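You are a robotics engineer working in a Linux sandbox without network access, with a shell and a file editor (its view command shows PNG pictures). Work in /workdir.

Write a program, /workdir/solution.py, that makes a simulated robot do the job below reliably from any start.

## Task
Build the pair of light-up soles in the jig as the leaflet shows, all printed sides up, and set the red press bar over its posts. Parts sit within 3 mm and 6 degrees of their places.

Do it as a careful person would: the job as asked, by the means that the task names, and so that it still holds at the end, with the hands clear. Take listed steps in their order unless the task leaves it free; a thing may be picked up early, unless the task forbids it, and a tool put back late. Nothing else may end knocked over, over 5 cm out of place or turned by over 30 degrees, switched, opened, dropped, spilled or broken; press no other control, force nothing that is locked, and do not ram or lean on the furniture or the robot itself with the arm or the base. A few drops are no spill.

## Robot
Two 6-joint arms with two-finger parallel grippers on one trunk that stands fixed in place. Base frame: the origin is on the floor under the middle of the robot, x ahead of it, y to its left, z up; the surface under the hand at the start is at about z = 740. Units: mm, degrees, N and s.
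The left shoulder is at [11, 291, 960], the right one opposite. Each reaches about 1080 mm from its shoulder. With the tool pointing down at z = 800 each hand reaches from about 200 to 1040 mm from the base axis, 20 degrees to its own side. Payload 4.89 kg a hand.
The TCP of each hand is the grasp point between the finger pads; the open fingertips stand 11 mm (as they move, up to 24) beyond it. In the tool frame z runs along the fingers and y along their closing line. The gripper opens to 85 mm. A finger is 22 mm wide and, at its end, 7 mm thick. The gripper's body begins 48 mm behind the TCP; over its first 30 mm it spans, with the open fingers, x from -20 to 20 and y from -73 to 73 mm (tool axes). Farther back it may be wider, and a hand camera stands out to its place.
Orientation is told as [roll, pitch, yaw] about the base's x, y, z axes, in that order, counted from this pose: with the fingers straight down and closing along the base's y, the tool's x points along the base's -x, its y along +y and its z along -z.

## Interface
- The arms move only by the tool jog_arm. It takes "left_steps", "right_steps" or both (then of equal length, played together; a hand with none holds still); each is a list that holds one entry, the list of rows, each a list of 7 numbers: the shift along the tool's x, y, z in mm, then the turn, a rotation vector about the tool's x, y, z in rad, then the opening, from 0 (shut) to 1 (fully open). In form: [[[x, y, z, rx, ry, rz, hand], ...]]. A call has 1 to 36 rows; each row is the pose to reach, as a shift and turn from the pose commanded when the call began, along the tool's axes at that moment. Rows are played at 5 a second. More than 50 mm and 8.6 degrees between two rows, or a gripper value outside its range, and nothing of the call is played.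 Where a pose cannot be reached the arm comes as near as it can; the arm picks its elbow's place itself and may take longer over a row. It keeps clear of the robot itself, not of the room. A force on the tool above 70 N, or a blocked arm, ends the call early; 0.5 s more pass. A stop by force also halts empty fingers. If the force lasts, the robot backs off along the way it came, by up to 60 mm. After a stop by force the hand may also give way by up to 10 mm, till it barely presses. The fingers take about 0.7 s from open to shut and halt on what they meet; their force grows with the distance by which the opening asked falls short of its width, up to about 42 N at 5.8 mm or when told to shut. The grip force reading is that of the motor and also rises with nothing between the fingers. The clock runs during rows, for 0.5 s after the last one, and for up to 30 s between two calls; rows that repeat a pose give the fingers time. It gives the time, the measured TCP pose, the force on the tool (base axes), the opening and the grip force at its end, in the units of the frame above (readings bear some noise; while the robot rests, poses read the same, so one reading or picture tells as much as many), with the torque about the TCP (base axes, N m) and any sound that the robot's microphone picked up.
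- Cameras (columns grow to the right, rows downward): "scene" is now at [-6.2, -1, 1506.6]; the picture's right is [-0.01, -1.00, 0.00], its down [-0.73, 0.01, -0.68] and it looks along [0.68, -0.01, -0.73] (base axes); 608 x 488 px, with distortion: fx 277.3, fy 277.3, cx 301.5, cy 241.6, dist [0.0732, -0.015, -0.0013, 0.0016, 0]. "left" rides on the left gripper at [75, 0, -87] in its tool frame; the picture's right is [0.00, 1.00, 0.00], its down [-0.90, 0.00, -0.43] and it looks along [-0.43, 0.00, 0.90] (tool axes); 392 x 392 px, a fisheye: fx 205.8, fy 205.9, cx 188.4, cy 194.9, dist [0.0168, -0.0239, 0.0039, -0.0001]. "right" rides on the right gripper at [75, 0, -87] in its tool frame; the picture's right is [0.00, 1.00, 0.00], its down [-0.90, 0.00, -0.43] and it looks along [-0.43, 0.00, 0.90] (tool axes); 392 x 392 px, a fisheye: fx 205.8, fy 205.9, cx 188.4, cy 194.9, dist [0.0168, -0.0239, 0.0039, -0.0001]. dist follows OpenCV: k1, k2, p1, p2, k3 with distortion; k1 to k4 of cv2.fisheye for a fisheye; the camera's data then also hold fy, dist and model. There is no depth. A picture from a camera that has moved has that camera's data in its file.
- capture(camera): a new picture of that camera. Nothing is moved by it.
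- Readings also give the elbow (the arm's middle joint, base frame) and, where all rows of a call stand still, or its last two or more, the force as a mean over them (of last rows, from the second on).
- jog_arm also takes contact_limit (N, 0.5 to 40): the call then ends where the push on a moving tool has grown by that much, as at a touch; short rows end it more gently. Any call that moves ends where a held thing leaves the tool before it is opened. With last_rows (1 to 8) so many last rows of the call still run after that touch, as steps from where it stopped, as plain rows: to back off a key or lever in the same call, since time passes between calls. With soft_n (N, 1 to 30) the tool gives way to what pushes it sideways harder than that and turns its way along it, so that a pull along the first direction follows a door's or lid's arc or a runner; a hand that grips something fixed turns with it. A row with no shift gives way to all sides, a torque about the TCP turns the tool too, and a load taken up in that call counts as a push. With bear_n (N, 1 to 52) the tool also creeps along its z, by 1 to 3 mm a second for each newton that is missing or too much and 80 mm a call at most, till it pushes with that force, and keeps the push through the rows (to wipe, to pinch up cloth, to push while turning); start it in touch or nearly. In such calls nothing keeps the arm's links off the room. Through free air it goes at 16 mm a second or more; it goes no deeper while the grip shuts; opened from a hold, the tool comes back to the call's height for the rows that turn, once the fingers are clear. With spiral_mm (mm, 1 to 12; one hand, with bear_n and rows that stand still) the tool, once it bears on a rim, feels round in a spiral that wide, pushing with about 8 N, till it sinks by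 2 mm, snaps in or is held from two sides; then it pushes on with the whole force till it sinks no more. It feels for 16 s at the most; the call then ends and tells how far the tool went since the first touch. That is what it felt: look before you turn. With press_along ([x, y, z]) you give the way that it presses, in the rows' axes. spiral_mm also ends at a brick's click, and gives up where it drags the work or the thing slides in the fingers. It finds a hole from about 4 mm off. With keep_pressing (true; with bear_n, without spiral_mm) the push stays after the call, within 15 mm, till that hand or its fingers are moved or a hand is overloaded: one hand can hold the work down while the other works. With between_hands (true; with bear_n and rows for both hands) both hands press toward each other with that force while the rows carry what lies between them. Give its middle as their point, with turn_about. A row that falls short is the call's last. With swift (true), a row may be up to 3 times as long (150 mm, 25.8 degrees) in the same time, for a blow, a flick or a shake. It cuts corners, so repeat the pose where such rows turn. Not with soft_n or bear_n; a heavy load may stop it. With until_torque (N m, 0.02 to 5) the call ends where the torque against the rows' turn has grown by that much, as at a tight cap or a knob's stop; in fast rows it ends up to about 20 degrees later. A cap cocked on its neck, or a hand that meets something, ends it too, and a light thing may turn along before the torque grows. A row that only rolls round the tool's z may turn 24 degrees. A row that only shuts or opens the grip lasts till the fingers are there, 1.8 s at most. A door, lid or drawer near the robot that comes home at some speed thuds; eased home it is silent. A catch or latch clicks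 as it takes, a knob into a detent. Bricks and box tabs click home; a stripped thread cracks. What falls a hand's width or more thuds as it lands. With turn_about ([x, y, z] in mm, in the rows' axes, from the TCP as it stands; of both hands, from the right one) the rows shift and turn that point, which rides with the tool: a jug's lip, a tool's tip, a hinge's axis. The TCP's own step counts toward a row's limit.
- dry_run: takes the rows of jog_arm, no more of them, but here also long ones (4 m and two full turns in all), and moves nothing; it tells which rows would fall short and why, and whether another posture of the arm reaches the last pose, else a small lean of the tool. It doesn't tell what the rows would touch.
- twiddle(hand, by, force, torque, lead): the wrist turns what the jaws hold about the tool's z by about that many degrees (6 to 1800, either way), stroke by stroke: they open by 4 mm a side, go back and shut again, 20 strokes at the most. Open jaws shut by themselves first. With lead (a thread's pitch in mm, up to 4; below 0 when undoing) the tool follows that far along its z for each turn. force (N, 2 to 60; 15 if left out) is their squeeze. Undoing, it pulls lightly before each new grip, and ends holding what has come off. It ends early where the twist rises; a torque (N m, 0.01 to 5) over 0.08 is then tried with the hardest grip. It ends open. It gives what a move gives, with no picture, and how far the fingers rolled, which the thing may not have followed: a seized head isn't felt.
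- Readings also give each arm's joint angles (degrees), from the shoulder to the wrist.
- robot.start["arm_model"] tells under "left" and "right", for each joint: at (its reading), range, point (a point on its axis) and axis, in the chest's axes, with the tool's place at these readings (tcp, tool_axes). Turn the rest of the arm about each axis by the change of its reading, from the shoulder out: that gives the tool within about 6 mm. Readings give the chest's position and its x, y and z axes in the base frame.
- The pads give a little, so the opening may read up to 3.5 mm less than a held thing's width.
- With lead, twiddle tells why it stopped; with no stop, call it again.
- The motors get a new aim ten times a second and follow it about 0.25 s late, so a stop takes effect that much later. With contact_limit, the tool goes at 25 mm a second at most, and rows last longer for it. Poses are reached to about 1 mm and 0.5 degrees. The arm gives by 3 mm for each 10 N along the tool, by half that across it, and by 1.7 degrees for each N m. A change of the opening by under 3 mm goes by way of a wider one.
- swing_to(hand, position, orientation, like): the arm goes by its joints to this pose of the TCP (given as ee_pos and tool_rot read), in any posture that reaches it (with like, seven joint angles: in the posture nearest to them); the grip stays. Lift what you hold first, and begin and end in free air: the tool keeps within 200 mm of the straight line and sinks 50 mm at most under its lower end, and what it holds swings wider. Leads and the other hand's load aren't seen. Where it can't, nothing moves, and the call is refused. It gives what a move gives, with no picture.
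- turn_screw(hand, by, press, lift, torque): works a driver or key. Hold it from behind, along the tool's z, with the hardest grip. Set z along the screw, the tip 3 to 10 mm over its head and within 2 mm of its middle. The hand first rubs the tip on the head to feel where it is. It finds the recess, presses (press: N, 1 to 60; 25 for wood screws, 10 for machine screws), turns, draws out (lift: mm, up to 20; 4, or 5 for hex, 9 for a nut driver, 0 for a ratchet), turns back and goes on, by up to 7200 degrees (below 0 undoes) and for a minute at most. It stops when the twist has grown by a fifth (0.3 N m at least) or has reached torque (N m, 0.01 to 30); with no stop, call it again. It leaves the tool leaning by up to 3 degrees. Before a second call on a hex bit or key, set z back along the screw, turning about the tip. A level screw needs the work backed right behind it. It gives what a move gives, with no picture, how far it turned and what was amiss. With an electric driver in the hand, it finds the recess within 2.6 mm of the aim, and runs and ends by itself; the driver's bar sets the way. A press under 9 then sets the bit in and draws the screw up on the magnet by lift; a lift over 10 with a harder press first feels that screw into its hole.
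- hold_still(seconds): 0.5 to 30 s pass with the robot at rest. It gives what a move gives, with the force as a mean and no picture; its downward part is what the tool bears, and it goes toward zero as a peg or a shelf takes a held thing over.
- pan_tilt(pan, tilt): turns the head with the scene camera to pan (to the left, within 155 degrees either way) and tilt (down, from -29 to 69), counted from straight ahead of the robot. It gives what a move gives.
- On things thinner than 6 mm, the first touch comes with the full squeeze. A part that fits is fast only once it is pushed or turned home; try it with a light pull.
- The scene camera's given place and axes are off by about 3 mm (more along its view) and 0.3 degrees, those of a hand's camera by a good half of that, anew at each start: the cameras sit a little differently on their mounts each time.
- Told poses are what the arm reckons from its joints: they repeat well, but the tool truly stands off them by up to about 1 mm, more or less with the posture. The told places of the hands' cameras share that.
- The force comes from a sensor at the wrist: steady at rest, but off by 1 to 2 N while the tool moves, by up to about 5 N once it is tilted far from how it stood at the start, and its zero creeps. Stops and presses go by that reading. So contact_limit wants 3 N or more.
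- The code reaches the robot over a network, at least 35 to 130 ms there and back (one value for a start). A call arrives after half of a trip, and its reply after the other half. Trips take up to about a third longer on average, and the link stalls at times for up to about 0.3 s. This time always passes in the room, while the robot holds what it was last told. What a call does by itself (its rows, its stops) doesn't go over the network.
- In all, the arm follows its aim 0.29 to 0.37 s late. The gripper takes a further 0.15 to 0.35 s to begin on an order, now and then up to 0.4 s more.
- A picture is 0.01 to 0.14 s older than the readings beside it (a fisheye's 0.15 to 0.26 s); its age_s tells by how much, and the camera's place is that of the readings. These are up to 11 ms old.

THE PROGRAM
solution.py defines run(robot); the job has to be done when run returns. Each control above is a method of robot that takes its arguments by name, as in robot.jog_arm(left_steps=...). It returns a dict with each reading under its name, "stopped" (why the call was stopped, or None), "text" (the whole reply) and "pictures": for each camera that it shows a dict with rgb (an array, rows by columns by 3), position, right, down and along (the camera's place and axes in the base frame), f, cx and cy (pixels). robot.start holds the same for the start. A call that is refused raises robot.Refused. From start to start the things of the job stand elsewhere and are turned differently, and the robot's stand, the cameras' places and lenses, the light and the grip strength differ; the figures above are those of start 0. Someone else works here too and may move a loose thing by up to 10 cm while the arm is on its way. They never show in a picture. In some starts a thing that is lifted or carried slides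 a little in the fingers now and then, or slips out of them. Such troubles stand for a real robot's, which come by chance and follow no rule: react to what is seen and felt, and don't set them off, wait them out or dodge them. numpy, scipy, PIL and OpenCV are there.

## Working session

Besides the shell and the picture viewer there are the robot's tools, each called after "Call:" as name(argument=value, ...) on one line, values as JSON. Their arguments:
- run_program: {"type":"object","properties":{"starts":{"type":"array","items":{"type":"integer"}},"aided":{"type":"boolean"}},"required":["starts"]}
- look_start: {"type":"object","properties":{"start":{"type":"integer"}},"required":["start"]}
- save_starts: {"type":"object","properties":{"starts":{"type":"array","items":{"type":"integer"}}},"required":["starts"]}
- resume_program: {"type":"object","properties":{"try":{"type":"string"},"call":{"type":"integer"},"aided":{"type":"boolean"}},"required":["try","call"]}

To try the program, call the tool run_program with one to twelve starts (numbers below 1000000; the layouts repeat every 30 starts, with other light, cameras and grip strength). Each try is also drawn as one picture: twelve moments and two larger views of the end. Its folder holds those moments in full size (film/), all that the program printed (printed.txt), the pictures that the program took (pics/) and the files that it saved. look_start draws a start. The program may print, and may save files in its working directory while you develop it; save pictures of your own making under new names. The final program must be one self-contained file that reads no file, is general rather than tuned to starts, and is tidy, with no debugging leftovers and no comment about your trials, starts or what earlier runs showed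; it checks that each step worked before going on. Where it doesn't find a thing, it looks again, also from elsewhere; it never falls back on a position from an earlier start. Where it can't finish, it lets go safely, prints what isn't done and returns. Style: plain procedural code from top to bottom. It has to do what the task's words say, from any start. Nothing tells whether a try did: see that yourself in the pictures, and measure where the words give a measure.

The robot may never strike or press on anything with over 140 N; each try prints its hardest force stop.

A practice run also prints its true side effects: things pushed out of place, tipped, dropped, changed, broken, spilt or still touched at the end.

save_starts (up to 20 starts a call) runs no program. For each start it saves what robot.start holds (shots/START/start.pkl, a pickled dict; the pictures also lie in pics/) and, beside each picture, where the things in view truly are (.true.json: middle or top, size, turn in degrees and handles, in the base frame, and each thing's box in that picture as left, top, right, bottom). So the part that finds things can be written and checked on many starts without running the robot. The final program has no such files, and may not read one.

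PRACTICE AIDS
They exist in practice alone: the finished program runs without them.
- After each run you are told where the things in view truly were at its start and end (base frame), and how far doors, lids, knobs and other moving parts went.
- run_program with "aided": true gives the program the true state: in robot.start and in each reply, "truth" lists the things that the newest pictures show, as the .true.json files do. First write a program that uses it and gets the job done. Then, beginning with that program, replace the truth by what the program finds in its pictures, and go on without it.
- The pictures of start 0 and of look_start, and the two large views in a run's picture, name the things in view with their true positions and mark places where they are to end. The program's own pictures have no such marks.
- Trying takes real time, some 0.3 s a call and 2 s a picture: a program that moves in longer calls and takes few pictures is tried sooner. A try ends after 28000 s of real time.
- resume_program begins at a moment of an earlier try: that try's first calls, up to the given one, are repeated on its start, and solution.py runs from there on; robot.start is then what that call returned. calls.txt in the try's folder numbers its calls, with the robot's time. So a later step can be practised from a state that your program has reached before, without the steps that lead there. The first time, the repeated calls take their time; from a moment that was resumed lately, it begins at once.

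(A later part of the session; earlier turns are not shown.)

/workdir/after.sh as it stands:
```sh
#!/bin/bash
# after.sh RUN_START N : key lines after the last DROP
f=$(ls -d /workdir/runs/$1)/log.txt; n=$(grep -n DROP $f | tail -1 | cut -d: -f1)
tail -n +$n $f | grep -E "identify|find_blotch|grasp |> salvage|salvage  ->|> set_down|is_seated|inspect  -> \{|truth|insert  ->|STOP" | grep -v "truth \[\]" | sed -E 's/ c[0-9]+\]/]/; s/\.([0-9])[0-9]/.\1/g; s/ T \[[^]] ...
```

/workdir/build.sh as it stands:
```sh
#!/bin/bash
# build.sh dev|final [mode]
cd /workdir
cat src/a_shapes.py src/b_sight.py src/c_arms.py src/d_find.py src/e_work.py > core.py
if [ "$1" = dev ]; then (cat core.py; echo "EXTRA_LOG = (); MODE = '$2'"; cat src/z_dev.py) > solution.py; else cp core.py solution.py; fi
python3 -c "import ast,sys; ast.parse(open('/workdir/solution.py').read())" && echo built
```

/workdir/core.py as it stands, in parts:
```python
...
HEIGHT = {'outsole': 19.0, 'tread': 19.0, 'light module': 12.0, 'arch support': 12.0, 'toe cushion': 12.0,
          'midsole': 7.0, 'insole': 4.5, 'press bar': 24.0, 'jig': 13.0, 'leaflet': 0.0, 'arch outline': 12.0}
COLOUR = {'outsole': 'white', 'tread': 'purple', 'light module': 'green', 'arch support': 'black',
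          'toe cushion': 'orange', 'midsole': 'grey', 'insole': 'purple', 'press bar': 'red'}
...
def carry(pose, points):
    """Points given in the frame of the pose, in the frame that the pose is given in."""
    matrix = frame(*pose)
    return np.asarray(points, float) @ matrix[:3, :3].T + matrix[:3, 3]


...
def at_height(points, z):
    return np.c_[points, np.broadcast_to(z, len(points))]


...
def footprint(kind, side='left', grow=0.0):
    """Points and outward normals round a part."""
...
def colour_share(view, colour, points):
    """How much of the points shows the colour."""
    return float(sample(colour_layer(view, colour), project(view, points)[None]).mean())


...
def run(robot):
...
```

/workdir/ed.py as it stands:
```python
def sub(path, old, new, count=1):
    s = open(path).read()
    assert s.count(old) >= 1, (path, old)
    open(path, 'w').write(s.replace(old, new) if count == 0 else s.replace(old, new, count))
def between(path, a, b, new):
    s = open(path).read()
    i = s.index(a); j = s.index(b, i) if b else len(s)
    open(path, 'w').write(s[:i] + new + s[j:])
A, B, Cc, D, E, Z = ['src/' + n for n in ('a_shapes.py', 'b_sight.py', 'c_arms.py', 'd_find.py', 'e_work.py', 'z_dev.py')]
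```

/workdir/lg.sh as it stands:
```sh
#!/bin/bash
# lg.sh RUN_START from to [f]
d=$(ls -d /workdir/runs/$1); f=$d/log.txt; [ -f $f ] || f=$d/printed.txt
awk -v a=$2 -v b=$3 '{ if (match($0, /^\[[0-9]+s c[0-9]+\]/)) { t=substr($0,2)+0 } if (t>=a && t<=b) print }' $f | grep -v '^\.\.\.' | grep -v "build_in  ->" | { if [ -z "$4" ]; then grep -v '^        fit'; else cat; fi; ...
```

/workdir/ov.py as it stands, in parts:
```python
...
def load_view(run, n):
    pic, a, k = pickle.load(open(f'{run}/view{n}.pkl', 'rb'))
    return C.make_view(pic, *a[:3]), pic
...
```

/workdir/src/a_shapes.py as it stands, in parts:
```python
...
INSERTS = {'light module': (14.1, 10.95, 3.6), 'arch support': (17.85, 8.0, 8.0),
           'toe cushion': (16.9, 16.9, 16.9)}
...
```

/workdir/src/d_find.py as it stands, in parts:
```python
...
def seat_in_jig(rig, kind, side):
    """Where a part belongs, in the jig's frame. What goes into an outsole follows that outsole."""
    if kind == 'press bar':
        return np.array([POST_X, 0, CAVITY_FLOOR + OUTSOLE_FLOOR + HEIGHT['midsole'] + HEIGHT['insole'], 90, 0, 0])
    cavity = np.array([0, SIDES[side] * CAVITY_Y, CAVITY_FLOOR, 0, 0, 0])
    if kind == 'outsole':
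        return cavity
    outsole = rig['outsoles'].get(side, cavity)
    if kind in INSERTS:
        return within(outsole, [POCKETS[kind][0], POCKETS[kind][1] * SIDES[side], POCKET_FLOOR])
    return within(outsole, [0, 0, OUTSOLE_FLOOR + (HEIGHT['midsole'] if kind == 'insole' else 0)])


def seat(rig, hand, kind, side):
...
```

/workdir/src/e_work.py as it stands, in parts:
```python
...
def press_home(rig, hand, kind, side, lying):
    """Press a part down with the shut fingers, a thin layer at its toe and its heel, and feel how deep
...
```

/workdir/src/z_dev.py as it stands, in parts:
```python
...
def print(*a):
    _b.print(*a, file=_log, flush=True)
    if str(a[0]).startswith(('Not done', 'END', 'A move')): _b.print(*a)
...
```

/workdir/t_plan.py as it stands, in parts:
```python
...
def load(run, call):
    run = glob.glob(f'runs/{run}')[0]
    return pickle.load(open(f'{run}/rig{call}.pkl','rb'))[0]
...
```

```bash
cd /workdir && cat src/z_dev.py; ./after.sh 018_start6 60
```

```text
# ======================= development logging =======================
import pickle as _pk, time as _time
np.set_printoptions(precision=2, suppress=True, linewidth=220)
_D = dict(rig=None, n=0, fits=[])
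import builtins as _b
_log = open('log.txt', 'w')
def print(*a):
    _b.print(*a, file=_log, flush=True)
    if str(a[0]).startswith(('Not done', 'END', 'A move')): _b.print(*a)
def _t(): return f"[{_D['rig']['reading']['t']:.0f}s c{_D.get('calls',0)}]" if _D['rig'] else ''
def _f(v):
    if isinstance(v, np.ndarray): return '(' + ' '.join(f'{x:.2f}'.rstrip('0').rstrip('.') for x in v.ravel()[:12]) + ')'
    if isinstance(v, dict): return '' if ('image' in v or 'robot' in v) else '{' + ' '.join(f'{k}={_f(x)}' for k, x in v.items()) + '}'
    if isinstance(v, (tuple, list)): return '[' + ' '.join(_f(x) for x in v) + ']'
    if isinstance(v, float): return f'{v:.2f}'
    return '' if callable(v) else str(v)
def _notes(r): return [l[:200] for l in r['text'].split('\n') if l and not l.startswith(('left_', 'right_', 'left joints', 'right joints', 'chest', 'head pan', 't:', 'stopped in'))]
def _wrap(name, pre=False, extra=None):
    f = globals()[name]
    def g(*a, **k):
        if a and isinstance(a[0], dict) and 'robot' in a[0]: _D['rig'] = a[0]
        if pre and name == 'inspect': _pk.dump(({x: y for x, y in a[0].items() if x not in ('robot', 'reading')}, a[1:], _D['n']), open(f"rig{_D['calls']}.pkl", 'wb'))
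        if pre: print(_t(), '>', name, _f(a), _f(k))
        r = f(*a, **k)
        print(_t(), ' ', name, '' if pre else _f([x for x in a if isinstance(x, str)]), '->', _f(r), extra(a, r) if extra else '')
        if name in ('identify', 'is_seated', 'survey') and 'truth' in _D:
            ks = [x.replace('tread', 'outsole') for x in a if isinstance(x, str) and x not in SIDES]
            T = _D['truth']; T = T['things'] if isinstance(T, dict) else T
            print('        truth', [(t['name'][:9], t['centre'], t['yaw'] + 90, t['tilt']) for t in T if (ks and ks[0] in t['name']) or (not ks and t['tilt'] > 2 and t['name'] != 'leaflet')])
        return r
    globals()[name] = g
_fit = fit
def fit(views, model, guess, spread, *a, **k):
    r = _fit(views, model, guess, spread, *a, **k)
    print('        fit', [v.get('n') for v in views], _f(r[0]), f'q={r[1]:.2f}')
    _D['fits'].append(([(v.get('n'), v['camera']) for v in views], model, np.array(guess), spread, k, r))
    return r
_mv = make_view
def make_view(picture, *a, **k):
    v = _mv(picture, *a, **k); _D['n'] += 1; v['n'] = _D['n']
    _pk.dump((picture, [np.copy(x) if isinstance(x, np.ndarray) else x for x in a], k), open(f"view{_D['n']}.pkl", 'wb'))
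    return v
_move = move
def move(rig, hand, *poses, **k):
    _D['rig'] = rig
    ok = _move(rig, hand, *poses, **k); r = rig['reading']
    if not ok or 'contact_limit' in k or 'bear_n' in k or (not poses):
        print('      move', hand, 'spiral' if 'spiral_mm' in k else 'bear' if 'bear_n' in k else 'touch' if 'contact_limit' in k else '', 'ok' if ok else 'STOP', _f(tcp(rig, hand)), 'want', _f(poses[-1]) if poses else '', 'F', r[hand + '_contact_force'], 'T', r[hand + '_wrist_torque'], 'gap', gap(rig, hand),
              (r['stopped'] or '')[:90] if 'as much as was asked' not in (r['stopped'] or '') else '', _notes(r) or '')
    elif _notes(r): print('      NOTE', _notes(r))
    return ok
for _n in ('inspect', 'set_down', 'insert', 'turn_over', 'salvage', 'nudge'): _wrap(_n, pre=True)
for _n in ('identify', 'find_blotch', 'grasp', 'measure_held', 'is_seated', 'find_fixtures', 'survey') + EXTRA_LOG: 
    if _n in globals(): _wrap(_n)
_wrap('calibrate', extra=lambda a, r: _f(a[0]['jig'].get(a[1])) + _f(a[0]['mount'][a[1]]) + _f(a[0]['leaflet']))
class _Counter:
    def __init__(s, r): s.r = r; s.start = r.start; s.Refused = r.Refused
    def __getattr__(s, n):
        f = getattr(s.r, n)
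        def g(**k):
            _D['calls'] = _D.get('calls', 0) + 1
            if n == 'jog_arm' and _D.get('drop'):
                key = _D['drop'][0] + '_steps'
                if key in k and len(k[key][0]) > 6:
                    rows = k[key][0]; cut = _rng.integers(max(1, len(rows) - 10) if 'late' in MODE else 1, len(rows) - (4 if 'late' in MODE else 2))
                    for row in rows[cut:]: row[6] = min(1.0, (_D['drop'][1] + 9) / 85)
                    print('      DROP at row', cut, 'of', len(rows)); _D['drop'] = None
            r = f(**k)
            if n == 'capture' and 'truth' in r: _D['truth'] = r['truth']
            return r
        return g
_run = run
def run(robot):
    try: _run(_Counter(robot))
    finally:
        _pk.dump(_D['fits'], open('fits.pkl', 'wb'))
        print('END', _t(), len(_D['rig']['done']), 'done; views', _D['n'], 'cpu', round(_time.process_time()))
if 'drop' in MODE:
    _ins, _step, _dropped = insert, do_step, []
    def insert(rig, kind, side, hand, held, width):
        global _rng
        if not _dropped: _rng = np.random.default_rng(int(abs(rig['jig']['left'][0] * 1e4)) % 100000 + len(MODE))
        if _dropped.count(kind) < 1 and (kind in INSERTS or 'all' in MODE): _D['drop'] = hand, width; _dropped.append(kind)
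        r = _ins(rig, kind, side, hand, held, width); _D['drop'] = None
        return r
    def do_step(rig, kind):
        if 'late' in MODE and 'all' not in MODE and kind == 'midsole': return False
        ok = _step(rig, kind)
        if not ok: print('Not done (dev)', kind, _t())
        return ok
[443s] insert -> False 
[449s] is_seated [right cush left] -> False 
 truth [('toe cushi', [836.0, -72.0, 746.0], -86.0, 0), ('toe cushi', [662.0, 233.0, 767.0], 152.0, 28)]
[454s] identify [cush] -> [left (661.9 231.1 761.9 -0.5 -10.9 -22.4)] 
[467s] identify [cush] -> [left (662.5 232.2 761.8 0.0 -8.2 -20.8)] 
[467s] inspect -> {hand=left grip=(0 0 29.8 -60 0 0) width=34.0 opening=43.0 direct=True cost=7.7
[481s] grasp [] -> (0.1 0.0 -29.7 59.7 -8.2 -24.1) 
 move left spiral STOP (658.5 253.6 785.1 2.3 3.6 -0.1) gap 34.0 stopped in row 3 (left hand): it sank and bears again, or is held from
[537s] insert -> True 
 move left touch STOP (655.7 252.4 787.9 0.4 0 0) gap 2.9 
[552s] is_seated [left cush left] -> True 
 truth [('toe cushi', [836.0, -72.0, 746.0], -86.0, 0), ('toe cushi', [655.0, 251.0, 758.0], 220.0, 0)]
[561s] identify [cush] -> [left (835.6 -72.1 740.0 -0.0 -0.0 0.0)] 
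[561s] inspect -> {hand=right grip=(0 0 29.8 15 0 0) width=34.0 opening=43.0 direct=True cost=7.4
[570s] grasp [] -> (-0.3 0.0 -30.0 -15.0 -0.0 0.0) 
[583s] insert -> True 
 move right touch STOP (655.6 148.4 787.7 -0 0 0) gap 2.9 
[599s] is_seated [right cush right] -> True 
 truth [('toe cushi', [656.0, 148.0, 758.0], 260.0, 0), ('toe cushi', [655.0, 251.0, 758.0], 220.0, 0)]
```

```bash
cd /workdir && grep -n "DROP" runs/018_start6/log.txt; grep -nE "is_seated|truth \[\('arch|pressed|stuck|offset" runs/018_start6/log.txt | cut -c1-200 | head -40
```

```text
72:      DROP at row 7 of 14
276:      DROP at row 6 of 11
327:      DROP at row 12 of 17
31:      offset [ 0.15 -0.42 -0.02  0.14 -0.1  -1.27] 0.7
33:[100s c51]   is_seated [left outsole right] -> True 
54:      offset [-0.38  0.19 -0.1  -0.28 -0.19 -0.1 ] 0.83
56:[127s c70]   is_seated [left outsole left] -> True 
76:      offset [-0.92  0.15  0.9  -0.   -0.68  0.02] 0.15
77:[151s c83]   is_seated [left light module left] -> False 
149:      offset [-0.62  0.24 -1.3   1.1   2.65 -0.6 ] 0.8
151:      pressed 0 -0.7
153:[205s c119]   is_seated [left light module left] -> True 
259:      offset [-0.79  0.01 -0.35  0.78  3.42 -0.46] 0.75
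261:      pressed 0 -0.5
263:[340s c187]   is_seated [left light module right] -> True 
268:        truth [('arch supp', [738.0, 24.0, 746.0], 37.0, 0), ('arch supp', [746.0, -202.0, 746.0], 214.0, 0)]
280:      offset [ 0.29  0.46 -5.43 -0.52 -0.72  3.01] 0.75
282:      pressed 0 -0.7
284:[376s c206]   is_seated [right arch support left] -> True 
285:        truth [('arch supp', [613.0, 235.0, 763.0], -7.0, 0), ('arch supp', [746.0, -202.0, 746.0], 214.0, 0)]
289:        truth [('arch supp', [613.0, 235.0, 763.0], -5.0, 0), ('arch supp', [746.0, -202.0, 746.0], 214.0, 0)]
310:      offset [ 0.4  -0.42 -0.53  0.07  0.14  0.15] 0.96
312:      pressed 0 0.0
314:[419s c229]   is_seated [right arch support right] -> True 
315:        truth [('arch supp', [613.0, 235.0, 763.0], -5.0, 0), ('arch supp', [605.0, 148.0, 758.0], 180.0, 0)]
331:      offset [0. 0. 0. 0. 0. 0.] 0.0
332:[449s c242]   is_seated [right toe cushion left] -> False 
377:      offset [ 0.96 -1.02 -1.59  0.    1.07  1.16] 0.95
379:      pressed 0 -0.6
381:[552s c276]   is_seated [left toe cushion left] -> True 
403:      offset [ 0.18  0.27 -1.27  0.    0.75 -0.28] 0.97
405:      pressed 0 -0.1
407:[599s c301]   is_seated [right toe cushion right] -> True 
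```

```bash
cd /workdir && sed -n 270,290p runs/018_start6/log.txt | cut -c1-260; cat ov.py
```

```text
        fit [40, 41] (737.13 23.74 740.09 37.1 -0.03 0.05) q=0.85
        fit [41] (737.03 23.85 740.12 37.12 -0.07 0.04) q=0.90
      move right touch ok (736.6 23.8 770.6 36.8 -0.1 0.1) want (737.13 23.74 770.38 37.1 0 0) F [-0.2, 0.1, -0.8] T [-0.02, 0.01, 0.04] gap 24.5  
      move right  ok (736.5 23.8 770.4 37.3 -0.1 0.1) want  F [0.4, -0.1, -0.5] T [0.0, 0.07, 0.04] gap 16.0  
[360s c197]   grasp [] -> (0.41 -0.48 -30.31 -0.2 0.07 -0.05) 
[360s c197] > insert [ arch support left right (0.41 -0.48 -30.31 -0.2 0.07 -0.05) 16.00] {}
      DROP at row 6 of 11
[363s c198]   insert  -> False 
      move right  ok (602.3 252.4 807.3 0.1 0.1 0.2) want  F [0.0, 0.0, -0.5] T [-0.01, 0.02, 0.03] gap 24.8  
        fit [42] (603.2 252.52 746.7 -0.8 -0.72 3.01) q=0.75
      offset [ 0.29  0.46 -5.43 -0.52 -0.72  3.01] 0.75
      move right touch STOP (602.9 252.4 787.1 -0.1 0.1 0) want (603.2 252.52 784.8 -0.27 0 0) F [0.5, -0.1, 0.7] T [0.01, 0.1, 0.03] gap 2.0  
      pressed 0 -0.7
        fit [42] (614.18 252.57 748.13 -0.32 -0.02 0) q=0.89
[376s c206]   is_seated [right arch support left] -> True 
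        truth [('arch supp', [613.0, 235.0, 763.0], -7.0, 0), ('arch supp', [746.0, -202.0, 746.0], 214.0, 0)]
[376s c206] > inspect [ arch support (741.15 -199.85 740 15 0 0)] {}
        fit [43] (746.01 -202.23 739.96 34.49 0 0) q=0.93
[380s c208]   identify [arch support] -> [left (746.01 -202.23 739.96 34.49 0 0)] 
        truth [('arch supp', [613.0, 235.0, 763.0], -5.0, 0), ('arch supp', [746.0, -202.0, 746.0], 214.0, 0)]
[380s c208]   inspect  -> {hand=right grip=(0 0 30.28 0 0 0) width=16.00 opening=25.00 direct=True cost=6.56 kind=arch support side=right pose=(746.01 -202.23 739.96 34.49 0 0) view= overturned=False} 
"""ov.py RUN view[:k] ... : overlay of the k-th fit whose last view is `view`"""
import sys, pickle, numpy as np, cv2
import core as C
def load_view(run, n):
    pic, a, k = pickle.load(open(f'{run}/view{n}.pkl', 'rb'))
    return C.make_view(pic, *a[:3]), pic
def overlay(view, model, pose, size=480, pad=14, raw=None, marks=True):
    pts, found, across, hit = C.trace_edges(view, model, pose[:6], 1.5)
    eye = C.relative(pose[:6], view['camera'][:3, 3])[:2]
    facing = ((eye - model[:, :2]) * model[:, 2:4]).sum(1) > 0
    allp = C.at_height(model[:, :2], np.where(facing, model[:, 4], model[:, 5])); allp = allp[np.isfinite(allp[:, 2])]
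    px = C.project(view, C.carry(pose[:6], allp))
    lo, hi = np.maximum(px.min(0) - pad, 0), np.minimum(px.max(0) + pad, view['image'].shape[1::-1])
    c, r = (lo + hi) / 2, (hi - lo).max() / 2
    s = size / (2 * r)
    M = np.array([[s, 0, size / 2 - s * c[0]], [0, s, size / 2 - s * c[1]]])
    img = cv2.warpAffine(np.clip(view['image'], 0, 255).astype(np.uint8), M, (size, size), flags=cv2.INTER_CUBIC)
    if marks:
        m = cv2.warpAffine(view['clear'] * 255, M, (size, size), flags=cv2.INTER_NEAREST)
        cs, _ = cv2.findContours(m, cv2.RETR_LIST, cv2.CHAIN_APPROX_NONE); cv2.drawContours(img, cs, -1, (0, 255, 255), 1)
        for p in px: cv2.circle(img, tuple(np.round((M @ [*p, 1]) * 8).astype(int)), 10, (255, 0, 0), -1, cv2.LINE_AA, 3)
        for p in found[hit]: cv2.circle(img, tuple(np.round((M @ [*p, 1]) * 8).astype(int)), 8, (255, 255, 0), -1, cv2.LINE_AA, 3)
    return img
def sheet(tiles, cols=3, path='v/m.png'):
    while len(tiles) % cols: tiles.append(np.zeros_like(tiles[0]))
    cv2.imwrite(path, np.vstack([np.hstack(tiles[i:i + cols]) for i in range(0, len(tiles), cols)])[..., ::-1])
if __name__ == '__main__':
    import glob
    run = glob.glob(f'runs/{sys.argv[1]}*')[0]
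    fits = pickle.load(open(f'{run}/fits.pkl', 'rb'))
    tiles = []
    for a in sys.argv[2:]:
        raw = a.endswith('r'); a = a.rstrip('r')
        n, k = (list(map(int, a.split(':'))) + [0])[:2]
        v, pic = load_view(run, n)
        fs = [f for f in fits if f[0][-1][0] == n]
        if not fs or k == 99:
            img = cv2.resize(np.clip(v['image'], 0, 255).astype(np.uint8), (480, 480), interpolation=cv2.INTER_CUBIC); q = 0
        else:
            f = fs[k]; v['camera'] = f[0][-1][1]; q = f[5][1]
            img = overlay(v, f[1], f[5][0], marks=not raw)
        cv2.putText(img, f'{a} q={q:.2f}', (4, 16), 0, 0.5, (255, 255, 255), 1); tiles.append(img)
    sheet(tiles, min(3, len(tiles)))
```

```bash
cd /workdir && ./build.sh dev && cat > t_seatcol.py <<'EOF'
import glob, pickle, sys, numpy as np
import core as C
from ov import load_view
from multiprocessing import Pool
def one(run):
    out = []
    try: fits = pickle.load(open(f'{run}/fits.pkl', 'rb'))
    except Exception: return out
    for views, model, guess, spread, k, r in fits:
        if tuple(spread) != (2, 2, 3, 3, 2, 2): continue
        ext = np.ptp(model[:, 0])
        kind = 'light module' if abs(ext - 28.2) < .5 else 'arch support' if abs(ext - 35.7) < .5 else 'toe cushion' if abs(ext - 33.8) < .5 else None
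        if not kind: continue
        v, _ = load_view(run, views[-1][0]); v['camera'] = views[-1][1]
        face = C.carry(guess, C.at_height(np.vstack([C.footprint(kind, grow=g)[0] for g in (-2.5, -3.4)]), C.HEIGHT[kind]))
        out.append((run[5:], kind, round(r[1], 2), round(r[0][2] - guess[2], 1), round(C.colour_share(v, 'purple', face), 2), round(C.colour_share(v, C.COLOUR[kind], face), 2), round(C.colour_share(v, 'white', face), 2)))
    return out
runs = sorted(glob.glob('runs/01[34678]_*'))
res = sum(Pool(8).map(one, runs), [])
for kind in C.INSERTS:
    r = [x for x in res if x[1] == kind]
    good = [x for x in r if x[2] >= 0.45]
    a = np.array([x[2:] for x in good])
    print(kind, len(r), len(good), 'dz', np.percentile(a[:, 1], [0, 5, 50, 95, 100]), 'purple', np.percentile(a[:, 2], [50, 90, 95, 100]), 'own', np.percentile(a[:, 3], [0, 5, 10, 50]))
    for x in good:
        if x[4] > 0.15 or x[5] < 0.5 or abs(x[3]) > 2.5: print('   ', x)
EOF
python3 t_seatcol.py
```

```text
built
light module 124 90 dz [-2.    -1.355 -0.2    0.2    0.9  ] purple [0. 0. 0. 0.] own [0.2   0.269 0.29  0.38 ]
    ('013_start12', 'light module', 0.77, np.float64(-0.2), 0.0, 0.42, 0.27)
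    ('013_start13', 'light module', 0.79, np.float64(-0.2), 0.0, 0.46, 0.2)
    ('013_start13', 'light module', 0.8, np.float64(-0.6), 0.0, 0.32, 0.35)
    ('013_start14', 'light module', 0.83, np.float64(-0.7), 0.0, 0.47, 0.2)
    ('013_start14', 'light module', 0.72, np.float64(-0.6), 0.0, 0.45, 0.22)
    ('013_start16', 'light module', 0.78, np.float64(-0.1), 0.0, 0.32, 0.38)
    ('013_start16', 'light module', 0.79, np.float64(-0.2), 0.0, 0.31, 0.37)
    ('013_start17', 'light module', 0.84, np.float64(-0.5), 0.0, 0.47, 0.19)
    ('013_start19', 'light module', 0.64, np.float64(0.1), 0.0, 0.48, 0.17)
    ('013_start19', 'light module', 0.75, np.float64(-0.1), 0.0, 0.33, 0.35)
    ('013_start20', 'light module', 0.75, np.float64(-0.4), 0.0, 0.41, 0.31)
    ('013_start20', 'light module', 0.68, np.float64(0.0), 0.0, 0.36, 0.33)
    ('013_start21', 'light module', 0.78, np.float64(-0.1), 0.0, 0.33, 0.36)
    ('013_start21', 'light module', 0.73, np.float64(-0.3), 0.0, 0.3, 0.34)
    ('014_start15', 'light module', 0.79, np.float64(-0.4), 0.0, 0.49, 0.17)
    ('014_start18', 'light module', 0.81, np.float64(-0.0), 0.0, 0.43, 0.29)
    ('014_start18', 'light module', 0.8, np.float64(0.1), 0.0, 0.35, 0.32)
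    ('014_start22', 'light module', 0.67, np.float64(-0.3), 0.0, 0.41, 0.29)
    ('014_start22', 'light module', 0.76, np.float64(0.2), 0.0, 0.28, 0.36)
    ('014_start23', 'light module', 0.73, np.float64(-0.1), 0.0, 0.37, 0.3)
    ('014_start24', 'light module', 0.82, np.float64(-0.4), 0.0, 0.48, 0.24)
    ('014_start24', 'light module', 0.84, np.float64(-0.0), 0.0, 0.49, 0.25)
    ('014_start25', 'light module', 0.74, np.float64(-0.4), 0.0, 0.37, 0.32)
    ('014_start26', 'light module', 0.8, np.float64(-0.1), 0.0, 0.41, 0.27)
    ('014_start26', 'light module', 0.77, np.float64(-0.6), 0.0, 0.38, 0.31)
    ('014_start27', 'light module', 0.75, np.float64(0.2), 0.0, 0.46, 0.27)
    ('014_start28', 'light module', 0.8, np.float64(-0.1), 0.0, 0.41, 0.28)
    ('014_start28', 'light module', 0.79, np.float64(-0.0), 0.0, 0.32, 0.36)
    ('014_start29', 'light module', 0.71, np.float64(-0.3), 0.0, 0.36, 0.33)
    ('014_start29', 'light module', 0.74, np.float64(-0.2), 0.0, 0.35, 0.34)
    ('016_start0', 'light module', 0.75, np.float64(-0.1), 0.0, 0.4, 0.31)
    ('016_start0', 'light module', 0.75, np.float64(-0.4), 0.0, 0.37, 0.32)
    ('016_start11', 'light module', 0.74, np.float64(-0.2), 0.0, 0.35, 0.35)
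    ('016_start11', 'light module', 0.74, np.float64(-0.5), 0.0, 0.3, 0.36)
    ('016_start13', 'light module', 0.77, np.float64(0.2), 0.0, 0.45, 0.18)
    ('016_start13', 'light module', 0.77, np.float64(-0.3), 0.0, 0.35, 0.33)
    ('016_start2', 'light module', 0.77, np.float64(-0.4), 0.0, 0.39, 0.31)
    ('016_start3', 'light module', 0.72, np.float64(-0.1), 0.0, 0.34, 0.34)
    ('016_start3', 'light module', 0.73, np.float64(-0.4), 0.0, 0.29, 0.37)
    ('016_start5', 'light module', 0.71, np.float64(-0.3), 0.0, 0.38, 0.34)
    ('016_start5', 'light module', 0.75, np.float64(-0.2), 0.0, 0.36, 0.33)
    ('016_start7', 'light module', 0.66, np.float64(0.0), 0.0, 0.4, 0.29)
    ('016_start7', 'light module', 0.72, np.float64(-0.2), 0.0, 0.37, 0.31)
    ('016_start9', 'light module', 0.54, np.float64(0.3), 0.0, 0.29, 0.39)
    ('016_start9', 'light module', 0.6, np.float64(0.0), 0.0, 0.22, 0.42)
    ('017_start0', 'light module', 0.71, np.float64(-0.1), 0.0, 0.41, 0.31)
    ('017_start0', 'light module', 0.75, np.float64(0.0), 0.0, 0.37, 0.32)
    ('017_start12', 'light module', 0.76, np.float64(-0.7), 0.0, 0.48, 0.23)
    ('017_start12', 'light module', 0.78, np.float64(0.2), 0.0, 0.47, 0.21)
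    ('017_start14', 'light module', 0.8, np.float64(0.2), 0.0, 0.47, 0.18)
    ('017_start14', 'light module', 0.79, np.float64(0.1), 0.0, 0.46, 0.2)
    ('017_start16', 'light module', 0.72, np.float64(0.2), 0.0, 0.33, 0.36)
    ('017_start16', 'light module', 0.73, np.float64(0.1), 0.0, 0.24, 0.42)
    ('017_start2', 'light module', 0.83, np.float64(0.0), 0.0, 0.4, 0.3)
    ('017_start2', 'light module', 0.79, np.float64(-0.3), 0.0, 0.35, 0.33)
    ('017_start20', 'light module', 0.65, np.float64(-0.4), 0.0, 0.41, 0.3)
    ('017_start20', 'light module', 0.73, np.float64(-0.2), 0.0, 0.36, 0.32)
    ('017_start22', 'light module', 0.79, np.float64(-0.5), 0.0, 0.41, 0.31)
    ('017_start22', 'light module', 0.69, np.float64(0.1), 0.0, 0.34, 0.33)
    ('017_start3', 'light module', 0.74, np.float64(0.0), 0.0, 0.34, 0.34)
    ('017_start5', 'light module', 0.72, np.float64(-0.4), 0.0, 0.37, 0.34)
    ('017_start5', 'light module', 0.74, np.float64(-0.1), 0.0, 0.38, 0.33)
    ('017_start9', 'light module', 0.61, np.float64(0.6), 0.0, 0.29, 0.35)
    ('017_start9', 'light module', 0.69, np.float64(0.1), 0.0, 0.25, 0.38)
    ('018_start1', 'light module', 0.79, np.float64(-1.4), 0.0, 0.44, 0.22)
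    ('018_start1', 'light module', 0.74, np.float64(-1.7), 0.0, 0.32, 0.34)
    ('018_start10', 'light module', 0.77, np.float64(-0.3), 0.0, 0.47, 0.19)
    ('018_start10', 'light module', 0.71, np.float64(-0.5), 0.0, 0.31, 0.34)
    ('018_start12', 'light module', 0.76, np.float64(-2.0), 0.0, 0.47, 0.25)
    ('018_start12', 'light module', 0.74, np.float64(-1.6), 0.0, 0.45, 0.24)
    ('018_start16', 'light module', 0.73, np.float64(-1.0), 0.0, 0.36, 0.35)
    ('018_start16', 'light module', 0.63, np.float64(0.9), 0.0, 0.29, 0.37)
    ('018_start3', 'light module', 0.73, np.float64(-0.9), 0.0, 0.39, 0.32)
    ('018_start3', 'light module', 0.69, np.float64(-1.3), 0.0, 0.33, 0.35)
    ('018_start4', 'light module', 0.68, np.float64(-1.4), 0.0, 0.26, 0.41)
    ('018_start4', 'light module', 0.67, np.float64(-0.1), 0.0, 0.2, 0.45)
    ('018_start6', 'light module', 0.75, np.float64(-0.4), 0.0, 0.38, 0.31)
    ('018_start8', 'light module', 0.81, np.float64(-1.3), 0.0, 0.44, 0.29)
    ('018_start8', 'light module', 0.8, np.float64(-0.4), 0.0, 0.42, 0.31)
    ('018_start9', 'light module', 0.69, np.float64(-0.2), 0.0, 0.28, 0.38)
    ('018_start9', 'light module', 0.68, np.float64(0.0), 0.0, 0.29, 0.35)
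arch support 102 102 dz [-11.4    -6.66   -0.6     0.395   3.8  ] purple [0.    0.989 1.    1.   ] own [0.    0.    0.061 0.935]
    ('014_start26', 'arch support', 0.75, np.float64(-3.6), 0.43, 0.56, 0.0)
    ('016_start0', 'arch support', 0.96, np.float64(-3.5), 0.98, 0.13, 0.0)
    ('016_start11', 'arch support', 0.93, np.float64(-5.3), 0.95, 0.0, 0.0)
    ('016_start3', 'arch support', 0.6, np.float64(3.8), 0.0, 1.0, 0.0)
    ('016_start5', 'arch support', 0.94, np.float64(-3.4), 1.0, 0.07, 0.0)
    ('016_start7', 'arch support', 0.95, np.float64(-2.7), 1.0, 0.08, 0.0)
    ('016_start9', 'arch support', 0.95, np.float64(-7.1), 0.92, 0.0, 0.01)
    ('017_start0', 'arch support', 0.94, np.float64(-3.4), 0.99, 0.13, 0.0)
    ('017_start12', 'arch support', 0.91, np.float64(-3.3), 1.0, 0.09, 0.0)
    ('017_start14', 'arch support', 0.94, np.float64(-2.7), 1.0, 0.1, 0.0)
    ('017_start16', 'arch support', 0.73, np.float64(-10.6), 0.49, 0.0, 0.44)
    ('017_start2', 'arch support', 0.95, np.float64(-3.8), 0.98, 0.1, 0.0)
    ('017_start20', 'arch support', 0.81, np.float64(-11.4), 0.59, 0.0, 0.29)
    ('017_start22', 'arch support', 0.96, np.float64(-3.3), 1.0, 0.06, 0.0)
    ('017_start5', 'arch support', 0.93, np.float64(-3.1), 1.0, 0.06, 0.0)
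    ('017_start9', 'arch support', 0.96, np.float64(-6.7), 0.87, 0.0, 0.04)
    ('018_start1', 'arch support', 0.94, np.float64(-2.5), 1.0, 0.1, 0.0)
    ('018_start10', 'arch support', 0.96, np.float64(-5.4), 0.98, 0.07, 0.0)
    ('018_start12', 'arch support', 0.93, np.float64(-3.0), 1.0, 0.09, 0.0)
    ('018_start16', 'arch support', 0.71, np.float64(-10.3), 0.52, 0.0, 0.4)
    ('018_start3', 'arch support', 0.94, np.float64(-3.5), 0.99, 0.08, 0.0)
    ('018_start4', 'arch support', 0.91, np.float64(-5.9), 0.91, 0.0, 0.02)
    ('018_start6', 'arch support', 0.75, np.float64(-5.4), 0.91, 0.03, 0.02)
    ('018_start8', 'arch support', 0.95, np.float64(-3.1), 1.0, 0.07, 0.0)
    ('018_start9', 'arch support', 0.96, np.float64(-6.8), 0.85, 0.0, 0.04)
toe cushion 91 71 dz [-3.3  -1.35 -0.5   0.4   5.1 ] purple [0.   0.   0.   0.22] own [0.44  0.985 1.    1.   ]
    ('016_start9', 'toe cushion', 0.95, np.float64(-3.3), 0.0, 0.99, 0.0)
    ('017_start14', 'toe cushion', 0.67, np.float64(3.5), 0.0, 1.0, 0.0)
    ('018_start12', 'toe cushion', 0.96, np.float64(5.1), 0.22, 0.44, 0.16)
```

```bash
cd /workdir && grep -nE "is_seated|truth \[\('arch|pressed|stuck|offset|left the tool|insert  ->" runs/014_start26/log.txt | cut -c1-170 | sed -n 9,32p
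```

```text
84:[158s c90]   is_seated [left light module left] -> True 
106:[183s c103]   insert  -> True 
109:      offset [ 0.33  0.16 -0.56  0.36 -0.03  0.4 ] 0.77
111:[192s c110]   is_seated [left light module right] -> True 
116:        truth [('arch supp', [822.0, -26.0, 746.0], 56.0, 0), ('arch supp', [961.0, -176.0, 746.0], 23.0, 0)]
124:      move right  STOP (655 202.7 807.3 -0.2 -0.2 -0.1) want (655.05 202.23 807.24 -0.24 -0.12 0) F [-0.1, 0.1, 0.1] T [-0.01, -0.01, 0.0] gap 9.1 stopped in row 12 (
125:[217s c121]   insert  -> False 
128:      offset [-0.43  0.32 -3.63  0.33 -1.5   2.27] 0.75
129:[226s c127]   is_seated [right arch support left] -> False 
130:        truth [('arch supp', [666.0, 209.0, 763.0], 229.0, 180), ('arch supp', [961.0, -176.0, 746.0], 23.0, 0)]
137:        truth [('arch supp', [666.0, 209.0, 763.0], 229.0, 180), ('arch supp', [961.0, -176.0, 746.0], 23.0, 0)]
143:        truth [('arch supp', [666.0, 209.0, 763.0], 229.0, 180), ('arch supp', [961.0, -176.0, 746.0], 23.0, 0)]
161:[263s c144]   insert  -> True 
164:      offset [-0.8   0.94 -0.34  0.2   0.21  2.51] 0.82
166:[271s c151]   is_seated [left arch support left] -> True 
167:        truth [('arch supp', [654.0, 202.0, 758.0], 180.0, 180), ('arch supp', [961.0, -176.0, 746.0], 23.0, 0)]
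171:        truth [('arch supp', [654.0, 202.0, 758.0], 180.0, 180), ('arch supp', [961.0, -176.0, 746.0], 23.0, 0)]
185:        truth [('arch supp', [654.0, 202.0, 758.0], 180.0, 180), ('arch supp', [870.0, -100.0, 746.0], 23.0, 0)]
198:[322s c179]   insert  -> True 
201:      offset [-0.33  0.39 -0.16  0.27 -0.22 -0.67] 0.94
203:[330s c186]   is_seated [right arch support right] -> True 
204:        truth [('arch supp', [654.0, 202.0, 758.0], 180.0, 180), ('arch supp', [654.0, 98.0, 758.0], 0.0, 0)]
222:[366s c199]   insert  -> True 
225:      offset [ 0.98  0.44 -0.2   0.01 -0.65 -0.21] 0.79
```

```bash
cd /workdir && python3 - <<'EOF'
from ed import *
sub(E, """    if kind in INSERTS:
        seated = (offset[[0, 1, 3]] < (4, 4, 10)).all() and press_home(rig, hand, kind, side, lying)
""", """    if kind in INSERTS:
        face = carry(place, at_height(footprint(kind, grow=-3.0)[0], HEIGHT[kind]))
        seated = (colour_share(view, 'purple', face) < 0.25  # the floor of an empty pocket is purple
                  and (offset[[0, 1, 3]] < (4, 4, 10)).all() and press_home(rig, hand, kind, side, lying))
""")
EOF
grep -n DROP runs/018_start9/log.txt; ./after.sh 018_start9 60
```

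```text
77:      DROP at row 5 of 14
269:      DROP at row 4 of 13
[385s] insert -> False 
[402s] is_seated [right arch left] -> False 
 truth [('arch supp', [802.0, 4.0, 748.0], 57.0, 90), ('arch supp', [876.0, -165.0, 746.0], 151.0, 0)]
[404s] identify [arch] -> None 
[404s] find_blotch [arch] -> None 
[407s] identify [arch] -> [left (746.5 236.8 753.1 89.1 -0.0 -0.0)] 
[417s] identify [arch] -> None 
[417s] find_blotch [arch] -> None 
[420s] identify [arch] -> None 
 truth [('arch supp', [802.0, 4.0, 748.0], 57.0, 90)]
[429s] identify [arch] -> [left (803.1 1.1 741.9 51.8 7.5 -3.8)] 
 truth [('arch supp', [802.0, 4.0, 748.0], 57.0, 90), ('arch supp', [876.0, -165.0, 746.0], 151.0, 0)]
[429s] inspect -> {hand=right grip=(0 0 30.2 0 0 0) width=16.0 opening=25.0 direct=True cost=9.9
[442s] grasp [] -> None 
[451s] identify [arch] -> [left (799.9 4.6 743.0 55.7 0.0 21.1)] 
 truth [('arch supp', [804.0, 3.0, 748.0], 56.0, 90), ('arch supp', [876.0, -165.0, 746.0], 151.0, 0)]
[451s] inspect -> {hand=left grip=(0 0 30.2 180 0 0) width=16.0 opening=25.0 direct=True cost=19.9
[457s] grasp [] -> None 
[462s] identify [arch] -> [left (800.2 3.3 740.7 55.0 5.4 19.4)] 
[472s] identify [arch] -> [left (802.6 -0.1 747.5 53.9 12.3 2.5)] 
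[472s] inspect -> {hand=right grip=(0 0 30.2 0 0 0) width=16.0 opening=25.0 direct=True cost=34.3
[485s] grasp [] -> None 
[494s] identify [arch] -> None 
 truth [('arch supp', [805.0, 1.0, 748.0], 55.0, 90), ('arch supp', [876.0, -165.0, 746.0], 151.0, 0)]
[494s] find_blotch [arch] -> {pose=(804.3 1.2 760 55.0 0 0) breadth=14.6} 
[494s] inspect -> {pose=(804.3 1.2 760 55.0 0 0) breadth=14.6} 
[494s] > salvage [ arch (804.3 1.2 760 55.0 0 0) 14.6] {}
[506s] salvage -> (814.7 -4.7 740 -120 0 0) 
[515s] identify [arch] -> [left (814.7 -10.7 758.7 58.1 18.7 -3.7)] 
 truth [('arch supp', [818.0, -5.0, 748.0], 61.0, 90), ('arch supp', [876.0, -165.0, 746.0], 151.0, 0)]
[515s] inspect -> {hand=right grip=(0 0 30.2 0 0 0) width=16.0 opening=25.0 direct=True cost=10.0
[528s] grasp [] -> None 
[537s] identify [arch] -> [left (818.1 -7.4 740.7 58.6 2.7 10.2)] 
 truth [('arch supp', [821.0, -8.0, 748.0], 58.0, 90), ('arch supp', [876.0, -165.0, 746.0], 151.0, 0)]
[537s] inspect -> {hand=left grip=(0 0 30.2 180 0 0) width=16.0 opening=25.0 direct=True cost=14.6
[552s] grasp [] -> None 
[561s] identify [arch] -> [left (820.1 -12.7 752.7 55.0 14.6 -0.0)] 
 truth [('arch supp', [822.0, -9.0, 748.0], 58.0, 90), ('arch supp', [876.0, -165.0, 746.0], 151.0, 0)]
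[561s] inspect -> {hand=right grip=(0 0 30.2 0 0 0) width=16.0 opening=25.0 direct=True cost=33.1
[574s] grasp [] -> None 
[583s] identify [arch] -> [left (824.2 -9.8 740.4 59.6 -2 2.2)] 
 truth [('arch supp', [825.0, -10.0, 748.0], 59.0, 90), ('arch supp', [876.0, -165.0, 746.0], 151.0, 0)]
[583s] find_blotch [arch] -> {pose=(823.1 -9.4 760 57.5 0 0) breadth=15.1} 
[583s] inspect -> {pose=(823.1 -9.4 760 57.5 0 0) breadth=15.1} 
[583s] > salvage [ arch (823.1 -9.4 760 57.5 0 0) 15.1] {}
[600s] salvage -> (834.9 -11.5 740 -100 0 0) 
[605s] identify [arch] -> [left (831.9 -19.3 762.3 70.9 20.9 -2.4)] 
 truth [('arch supp', [836.0, -14.0, 748.0], 74.0, 90), ('arch supp', [876.0, -165.0, 746.0], 151.0, 0)]
[605s] inspect -> {hand=right grip=(0 0 30.2 180 0 0) width=16.0 opening=25.0 direct=True cost=10.9
[611s] grasp [] -> None 
[616s] identify [arch] -> [left (830.5 -20.9 766.6 70.1 21.4 -2.4)] 
[616s] inspect -> {hand=right grip=(0 0 30.2 0 0 0) width=16.0 opening=25.0 direct=True cost=9.6
[620s] grasp [] -> None 
[624s] identify [arch] -> [left (832.9 -20.6 764.8 71.2 21.9 -5.0)] 
[624s] inspect -> {hand=right grip=(0 0 30.2 0 0 0) width=16.0 opening=25.0 direct=True cost=35.9
[628s] grasp [] -> None 
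[631s] identify [arch] -> [left (832.0 -20.7 763.5 70.5 19.9 -5.8)] 
[631s] find_blotch [arch] -> {pose=(834.8 -14.5 760 74.0 0 0) breadth=14.8} 
[631s] inspect -> {pose=(834.8 -14.5 760 74.0 0 0) breadth=14.8} 
[631s] > salvage [ arch (834.8 -14.5 760 74.0 0 0) 14.8] {}
```

```bash
cd /workdir && W=220 ./lg.sh 018_start9 494 507; W=220 ./lg.sh 018_start9 583 601;  W=220 ./lg.sh 018_start9 429 443
```

```text
[494s c250]   identify [arch support] -> None 
        truth [('arch supp', [805.0, 1.0, 748.0], 55.0, 90), ('arch supp', [876.0, -165.0, 746.0], 151.0, 0)]
[494s c250]   find_blotch [arch support] -> {pose=(804.34 1.28 760 55.01 0 0) breadth=14.68} 
[494s c250]   inspect  -> {pose=(804.34 1.28 760 55.01 0 0) breadth=14.68} 
[494s c250] > salvage [ arch support (804.34 1.28 760 55.01 0 0) 14.68] {}
[494s c250] > nudge [ arch support (804.34 1.28 760 55.01 0 0)] {}
      move left touch ok (783.3 13.3 766.8 -119.9 -0.2 0.1) want (783.27 13.44 767.2 -120 0 0) F [0.3, 0.1, 0.3] gap 1.5  
      move left touch ok (799.6 3.9 767.2 -119.9 -0.1 0.1) want (799.73 3.94 767.2 -120 0 0) F [0.1, 1.2, -0.7] gap 1.5  
[506s c255]   nudge  -> (814.73 -4.72 740 -120 0 0) 
[506s c255]   salvage  -> (814.73 -4.72 740 -120 0 0) 
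[506s c255] > inspect [ arch support (814.73 -4.72 740 -120 0 0)] {}
[583s c288]   identify [arch support] -> [left (824.24 -9.81 740.4 59.6 -2 2.21)] 
        truth [('arch supp', [825.0, -10.0, 748.0], 59.0, 90), ('arch supp', [876.0, -165.0, 746.0], 151.0, 0)]
[583s c288]   find_blotch [arch support] -> {pose=(823.1 -9.47 760 57.53 0 0) breadth=15.19} 
[583s c288]   inspect  -> {pose=(823.1 -9.47 760 57.53 0 0) breadth=15.19} 
[583s c288] > salvage [ arch support (823.1 -9.47 760 57.53 0 0) 15.19] {}
[583s c288] > nudge [ arch support (823.1 -9.47 760 57.53 0 0)] {}
      move right touch ok (796.1 -4.8 766.3 -99.9 0 0) want (796.26 -4.74 766.6 -100 0 0) F [0.7, 0.4, 0.5] gap 2.5  
      move right touch ok (815.4 -8 766.4 -99.9 0 0) want (814.97 -8.04 766.6 -100 0 0) F [0.1, 1.2, -0.1] gap 2.5  
[600s c294]   nudge  -> (834.92 -11.56 740 -100 0 0) 
[600s c294]   salvage  -> (834.92 -11.56 740 -100 0 0) 
[600s c294] > inspect [ arch support (834.92 -11.56 740 -100 0 0)] {}
[429s c223]   identify [arch support] -> [left (803.1 1.15 741.98 51.89 7.57 -3.8)] 
        truth [('arch supp', [802.0, 4.0, 748.0], 57.0, 90), ('arch supp', [876.0, -165.0, 746.0], 151.0, 0)]
[429s c223]   inspect  -> {hand=right grip=(0 0 30.28 0 0 0) width=16.00 opening=25.00 direct=True cost=9.95 kind=arch support side=left pose=(803.1 1.15 741.98 51.89 7.57 -3.8) view= overturned=False} 
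      move right touch ok (803.1 3.1 771.4 55.6 0 0.2) want (802.98 2.85 771.71 55.75 0 0) F [0.5, 1.0, 0.0] gap 25.6  
      move right  ok (803.2 3.1 771.5 55.6 0 0.2) want  F [0.0, 1.1, 0.0] gap 11.6  
      move right  ok (803.2 3.1 771.5 55.6 0 0.2) want  F [0.2, 0.8, -0.1] gap 24.9  
[442s c230]   grasp [] -> None 
[442s c230] > inspect [ arch support (803.1 1.15 741.98 51.89 7.57 -3.8)] {}
```

```bash
cd /workdir && cat > after2.sh <<'EOF'
#!/bin/bash
# after2.sh RUN_START k N : key lines after the k-th DROP
f=$(ls -d /workdir/runs/$1)/log.txt; n=$(grep -n DROP $f | sed -n $2p | cut -d: -f1)
tail -n +$n $f | grep -E "identify|find_blotch|grasp |> salvage|> nudge|salvage  ->|> set_down|is_seated|inspect  -> \{|truth|insert  ->|STOP" | grep -v "truth \[\]" | sed -E 's/ c[0-9]+\]/]/; s/\.([0-9])[0-9]/.\1/g; s/ T \[[^]]*\]//; s/light module/mod/; s/arch support/arch/; s/toe cushion/cush/; s/ kind=.*//; s/want.*gap/gap/' | awk '/truth/ { if ($0==lt) next; lt=$0 } /-> None/ && /identify|blotch/ {c++; next} {if (c) print "   (" c " None)"; c=0; print} END {print "   (" c " None)"}' | tr -s ' ' | cut -c1-125 | head -${3:-20}
EOF
chmod +x after2.sh; for s in 4 8 1; do echo == $s; ./after2.sh 018_start$s 2 32; done
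```

```text
== 4
[263s] insert -> False 
[280s] is_seated [right arch right] -> False 
 truth [('arch supp', [734.0, 153.0, 765.0], -34.0, 90), ('arch supp', [878.0, 143.0, 746.0], 81.0, 0)]
 (3 None)
 truth [('arch supp', [734.0, 153.0, 765.0], -34.0, 90)]
[300s] identify [arch] -> [left (880.2 143.8 739.0 81.0 -0.0 -0.0)] 
 truth [('arch supp', [734.0, 153.0, 765.0], -34.0, 90), ('arch supp', [878.0, 143.0, 746.0], 81.0, 0)]
[300s] inspect -> {hand=left grip=(0 0 30.2 180 0 0) width=16.0 opening=25.0 direct=True cost=9.0
[312s] grasp [] -> (-0.2 0.2 -29.9 -179.8 -0.1 -0.3) 
[321s] insert -> True 
 move left touch STOP (706.5 252.1 787.5 0.3 0 0.1) gap 2.4 
[336s] is_seated [left arch left] -> True 
 truth [('arch supp', [734.0, 153.0, 765.0], -34.0, 90), ('arch supp', [705.0, 252.0, 758.0], 181.0, 0)]
[343s] identify [arch] -> [left (721.4 -262.9 755.0 5.9 -7.7 24.3)] 
 (3 None)
 truth [('arch supp', [734.0, 153.0, 765.0], -34.0, 90)]
[356s] identify [arch] -> [left (720.4 -264.5 752.9 8.2 -14.2 14.6)] 
 truth [('arch supp', [734.0, 153.0, 765.0], -34.0, 90), ('arch supp', [705.0, 252.0, 758.0], 181.0, 0)]
 (2 None)
[361s] identify [arch] -> [left (606.8 -168.3 762.7 62.7 4.4 -8.6)] 
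[363s] identify [arch] -> [left (705.6 -253.3 770.5 8.4 -11.6 34.3)] 
 (17 None)
[408s] identify [arch] -> [left (778.0 308.5 773.4 88.2 -0.4 14.6)] 
 (17 None)
[444s] identify [arch] -> [left (688.8 113.1 777.5 11.6 -11.9 23.1)] 
[447s] identify [arch] -> [left (734.9 153.8 757.3 159.3 -0.0 -0.0)] 
 (2 None)
[452s] identify [arch] -> [left (792.5 125.3 762.5 87.5 3.3 28.7)] 
 (3 None)
[460s] identify [arch] -> [left (717.8 179.7 767.7 13.4 3.2 2.2)] 
 (2 None)
[466s] identify [arch] -> [left (760.8 106.2 772.6 6.4 -8.2 24.2)] 
== 8
[259s] insert -> False 
[276s] is_seated [right arch left] -> False 
 truth [('arch supp', [495.0, 62.0, 746.0], -60.0, 0), ('arch supp', [612.0, 99.0, 761.0], -19.0, 90)]
 (3 None)
 truth [('arch supp', [612.0, 99.0, 761.0], -19.0, 90)]
[290s] identify [arch] -> [left (495.2 63.1 740.2 120.2 0 -0)] 
 truth [('arch supp', [495.0, 62.0, 746.0], -60.0, 0), ('arch supp', [612.0, 99.0, 761.0], -19.0, 90)]
[290s] inspect -> {hand=left grip=(0 0 29.4 -120 0 0) width=33.0 opening=42.0 direct=False cost=45.4
[301s] grasp [] -> (-0.4 0.6 -30.0 119.7 -0.1 0.0) 
[301s] > set_down [ left arch left (495.2 63.1 740.2 120.2 0 -0) (-0.4 0.6 -30.0 119.7 -0.1 0.0) 33.0] {}
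 move left touch STOP (429 79.3 769.7 -119.8 -0.2 -0.1) gap 33.2 
[318s] identify [arch] -> [left (429.4 80.9 740.1 0.6 -0 0)] 
 truth [('arch supp', [429.0, 80.0, 746.0], 181.0, 0), ('arch supp', [612.0, 99.0, 761.0], -19.0, 90)]
[318s] inspect -> {hand=left grip=(0 0 30.2 0 0 0) width=16.0 opening=25.0 direct=True cost=4.3
[329s] grasp [] -> (-0.0 0.2 -30.1 0.1 -0.0 0.1) 
[341s] insert -> True 
 move left touch STOP (604.8 152.7 787.7 0.2 -0.1 0) gap 1.6 
[355s] is_seated [left arch left] -> True 
 truth [('arch supp', [604.0, 152.0, 758.0], 180.0, 0), ('arch supp', [612.0, 99.0, 761.0], -19.0, 90)]
 (3 None)
 truth [('arch supp', [612.0, 99.0, 761.0], -19.0, 90)]
 (1 None)
 truth [('arch supp', [604.0, 152.0, 758.0], 180.0, 0), ('arch supp', [612.0, 99.0, 761.0], -19.0, 90)]
 (11 None)
[399s] identify [arch] -> [left (640.7 118.3 777.8 -6.5 7.1 -19.6)] 
 (2 None)
[404s] identify [arch] -> [left (610.8 97.7 752.0 63.2 -0.0 0.0)] 
 (11 None)
[428s] identify [arch] -> [left (652.9 117.9 777.6 -2.3 4.5 -19.6)] 
 (36 None)
[531s] identify [arch] -> [left (706.8 147.2 745.7 90.0 2.7 0.6)] 
 (11 None)
== 1
[315s] insert -> False 
[332s] is_seated [right arch left] -> False 
 truth [('arch supp', [691.0, -120.0, 746.0], 170.0, 0), ('arch supp', [641.0, 30.0, 759.0], -1.0, 180)]
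 (2 None)
[337s] identify [arch] -> [left (697.6 239.2 753.0 90.9 -0.0 0.0)] 
 (3 None)
 truth [('arch supp', [641.0, 30.0, 759.0], -1.0, 180)]
[353s] identify [arch] -> [left (691.4 -120.5 740.1 169.7 0 -0)] 
 truth [('arch supp', [691.0, -120.0, 746.0], 170.0, 0), ('arch supp', [641.0, 30.0, 759.0], -1.0, 180)]
[353s] inspect -> {hand=right grip=(0 0 30.2 180 0 0) width=16.0 opening=25.0 direct=True cost=6.2
[363s] grasp [] -> (0.0 -0.0 -30.7 -179.8 0.2 0.0) 
[371s] insert -> True 
 move right touch STOP (604.3 201.1 787.6 0.2 0 0.1) gap 2.0 
[386s] is_seated [right arch left] -> True 
 truth [('arch supp', [604.0, 202.0, 758.0], 180.0, 0), ('arch supp', [641.0, 30.0, 759.0], -1.0, 180)]
 (3 None)
 truth [('arch supp', [641.0, 30.0, 759.0], -1.0, 180)]
 (1 None)
 truth [('arch supp', [604.0, 202.0, 758.0], 180.0, 0), ('arch supp', [641.0, 30.0, 759.0], -1.0, 180)]
 (22 None)
[456s] identify [arch] -> [left (620.8 159.5 753.1 167.5 0.0 0.0)] 
 (11 None)
[481s] identify [arch] -> [left (519.5 63.3 768.3 88.6 10.4 -0.5)] 
[484s] identify [arch] -> [left (641.1 30.4 753.4 -1.3 -0.1 -0.0)] 
[486s] identify [arch] -> [left (639.5 29.8 768.7 0.5 -2.3 -0.9)] 
[486s] inspect -> {hand=left grip=(0 0 30.2 0 0 0) width=16.0 opening=25.0 direct=True cost=6.8
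[498s] grasp [] -> None 
[500s] identify [arch] -> [left (638.4 29.9 766.9 -0.2 7.2 -0.8)] 
[500s] inspect -> {hand=left grip=(0 0 30.2 180 0 0) width=16.0 opening=25.0 direct=True cost=8.9
[506s] grasp [] -> None 
[512s] identify [arch] -> [left (638.7 30.3 769.0 0.2 0.8 1.2)] 
[512s] inspect -> {hand=left grip=(0 0 30.2 0 0 0) width=16.0 opening=25.0 direct=True cost=31.9
```

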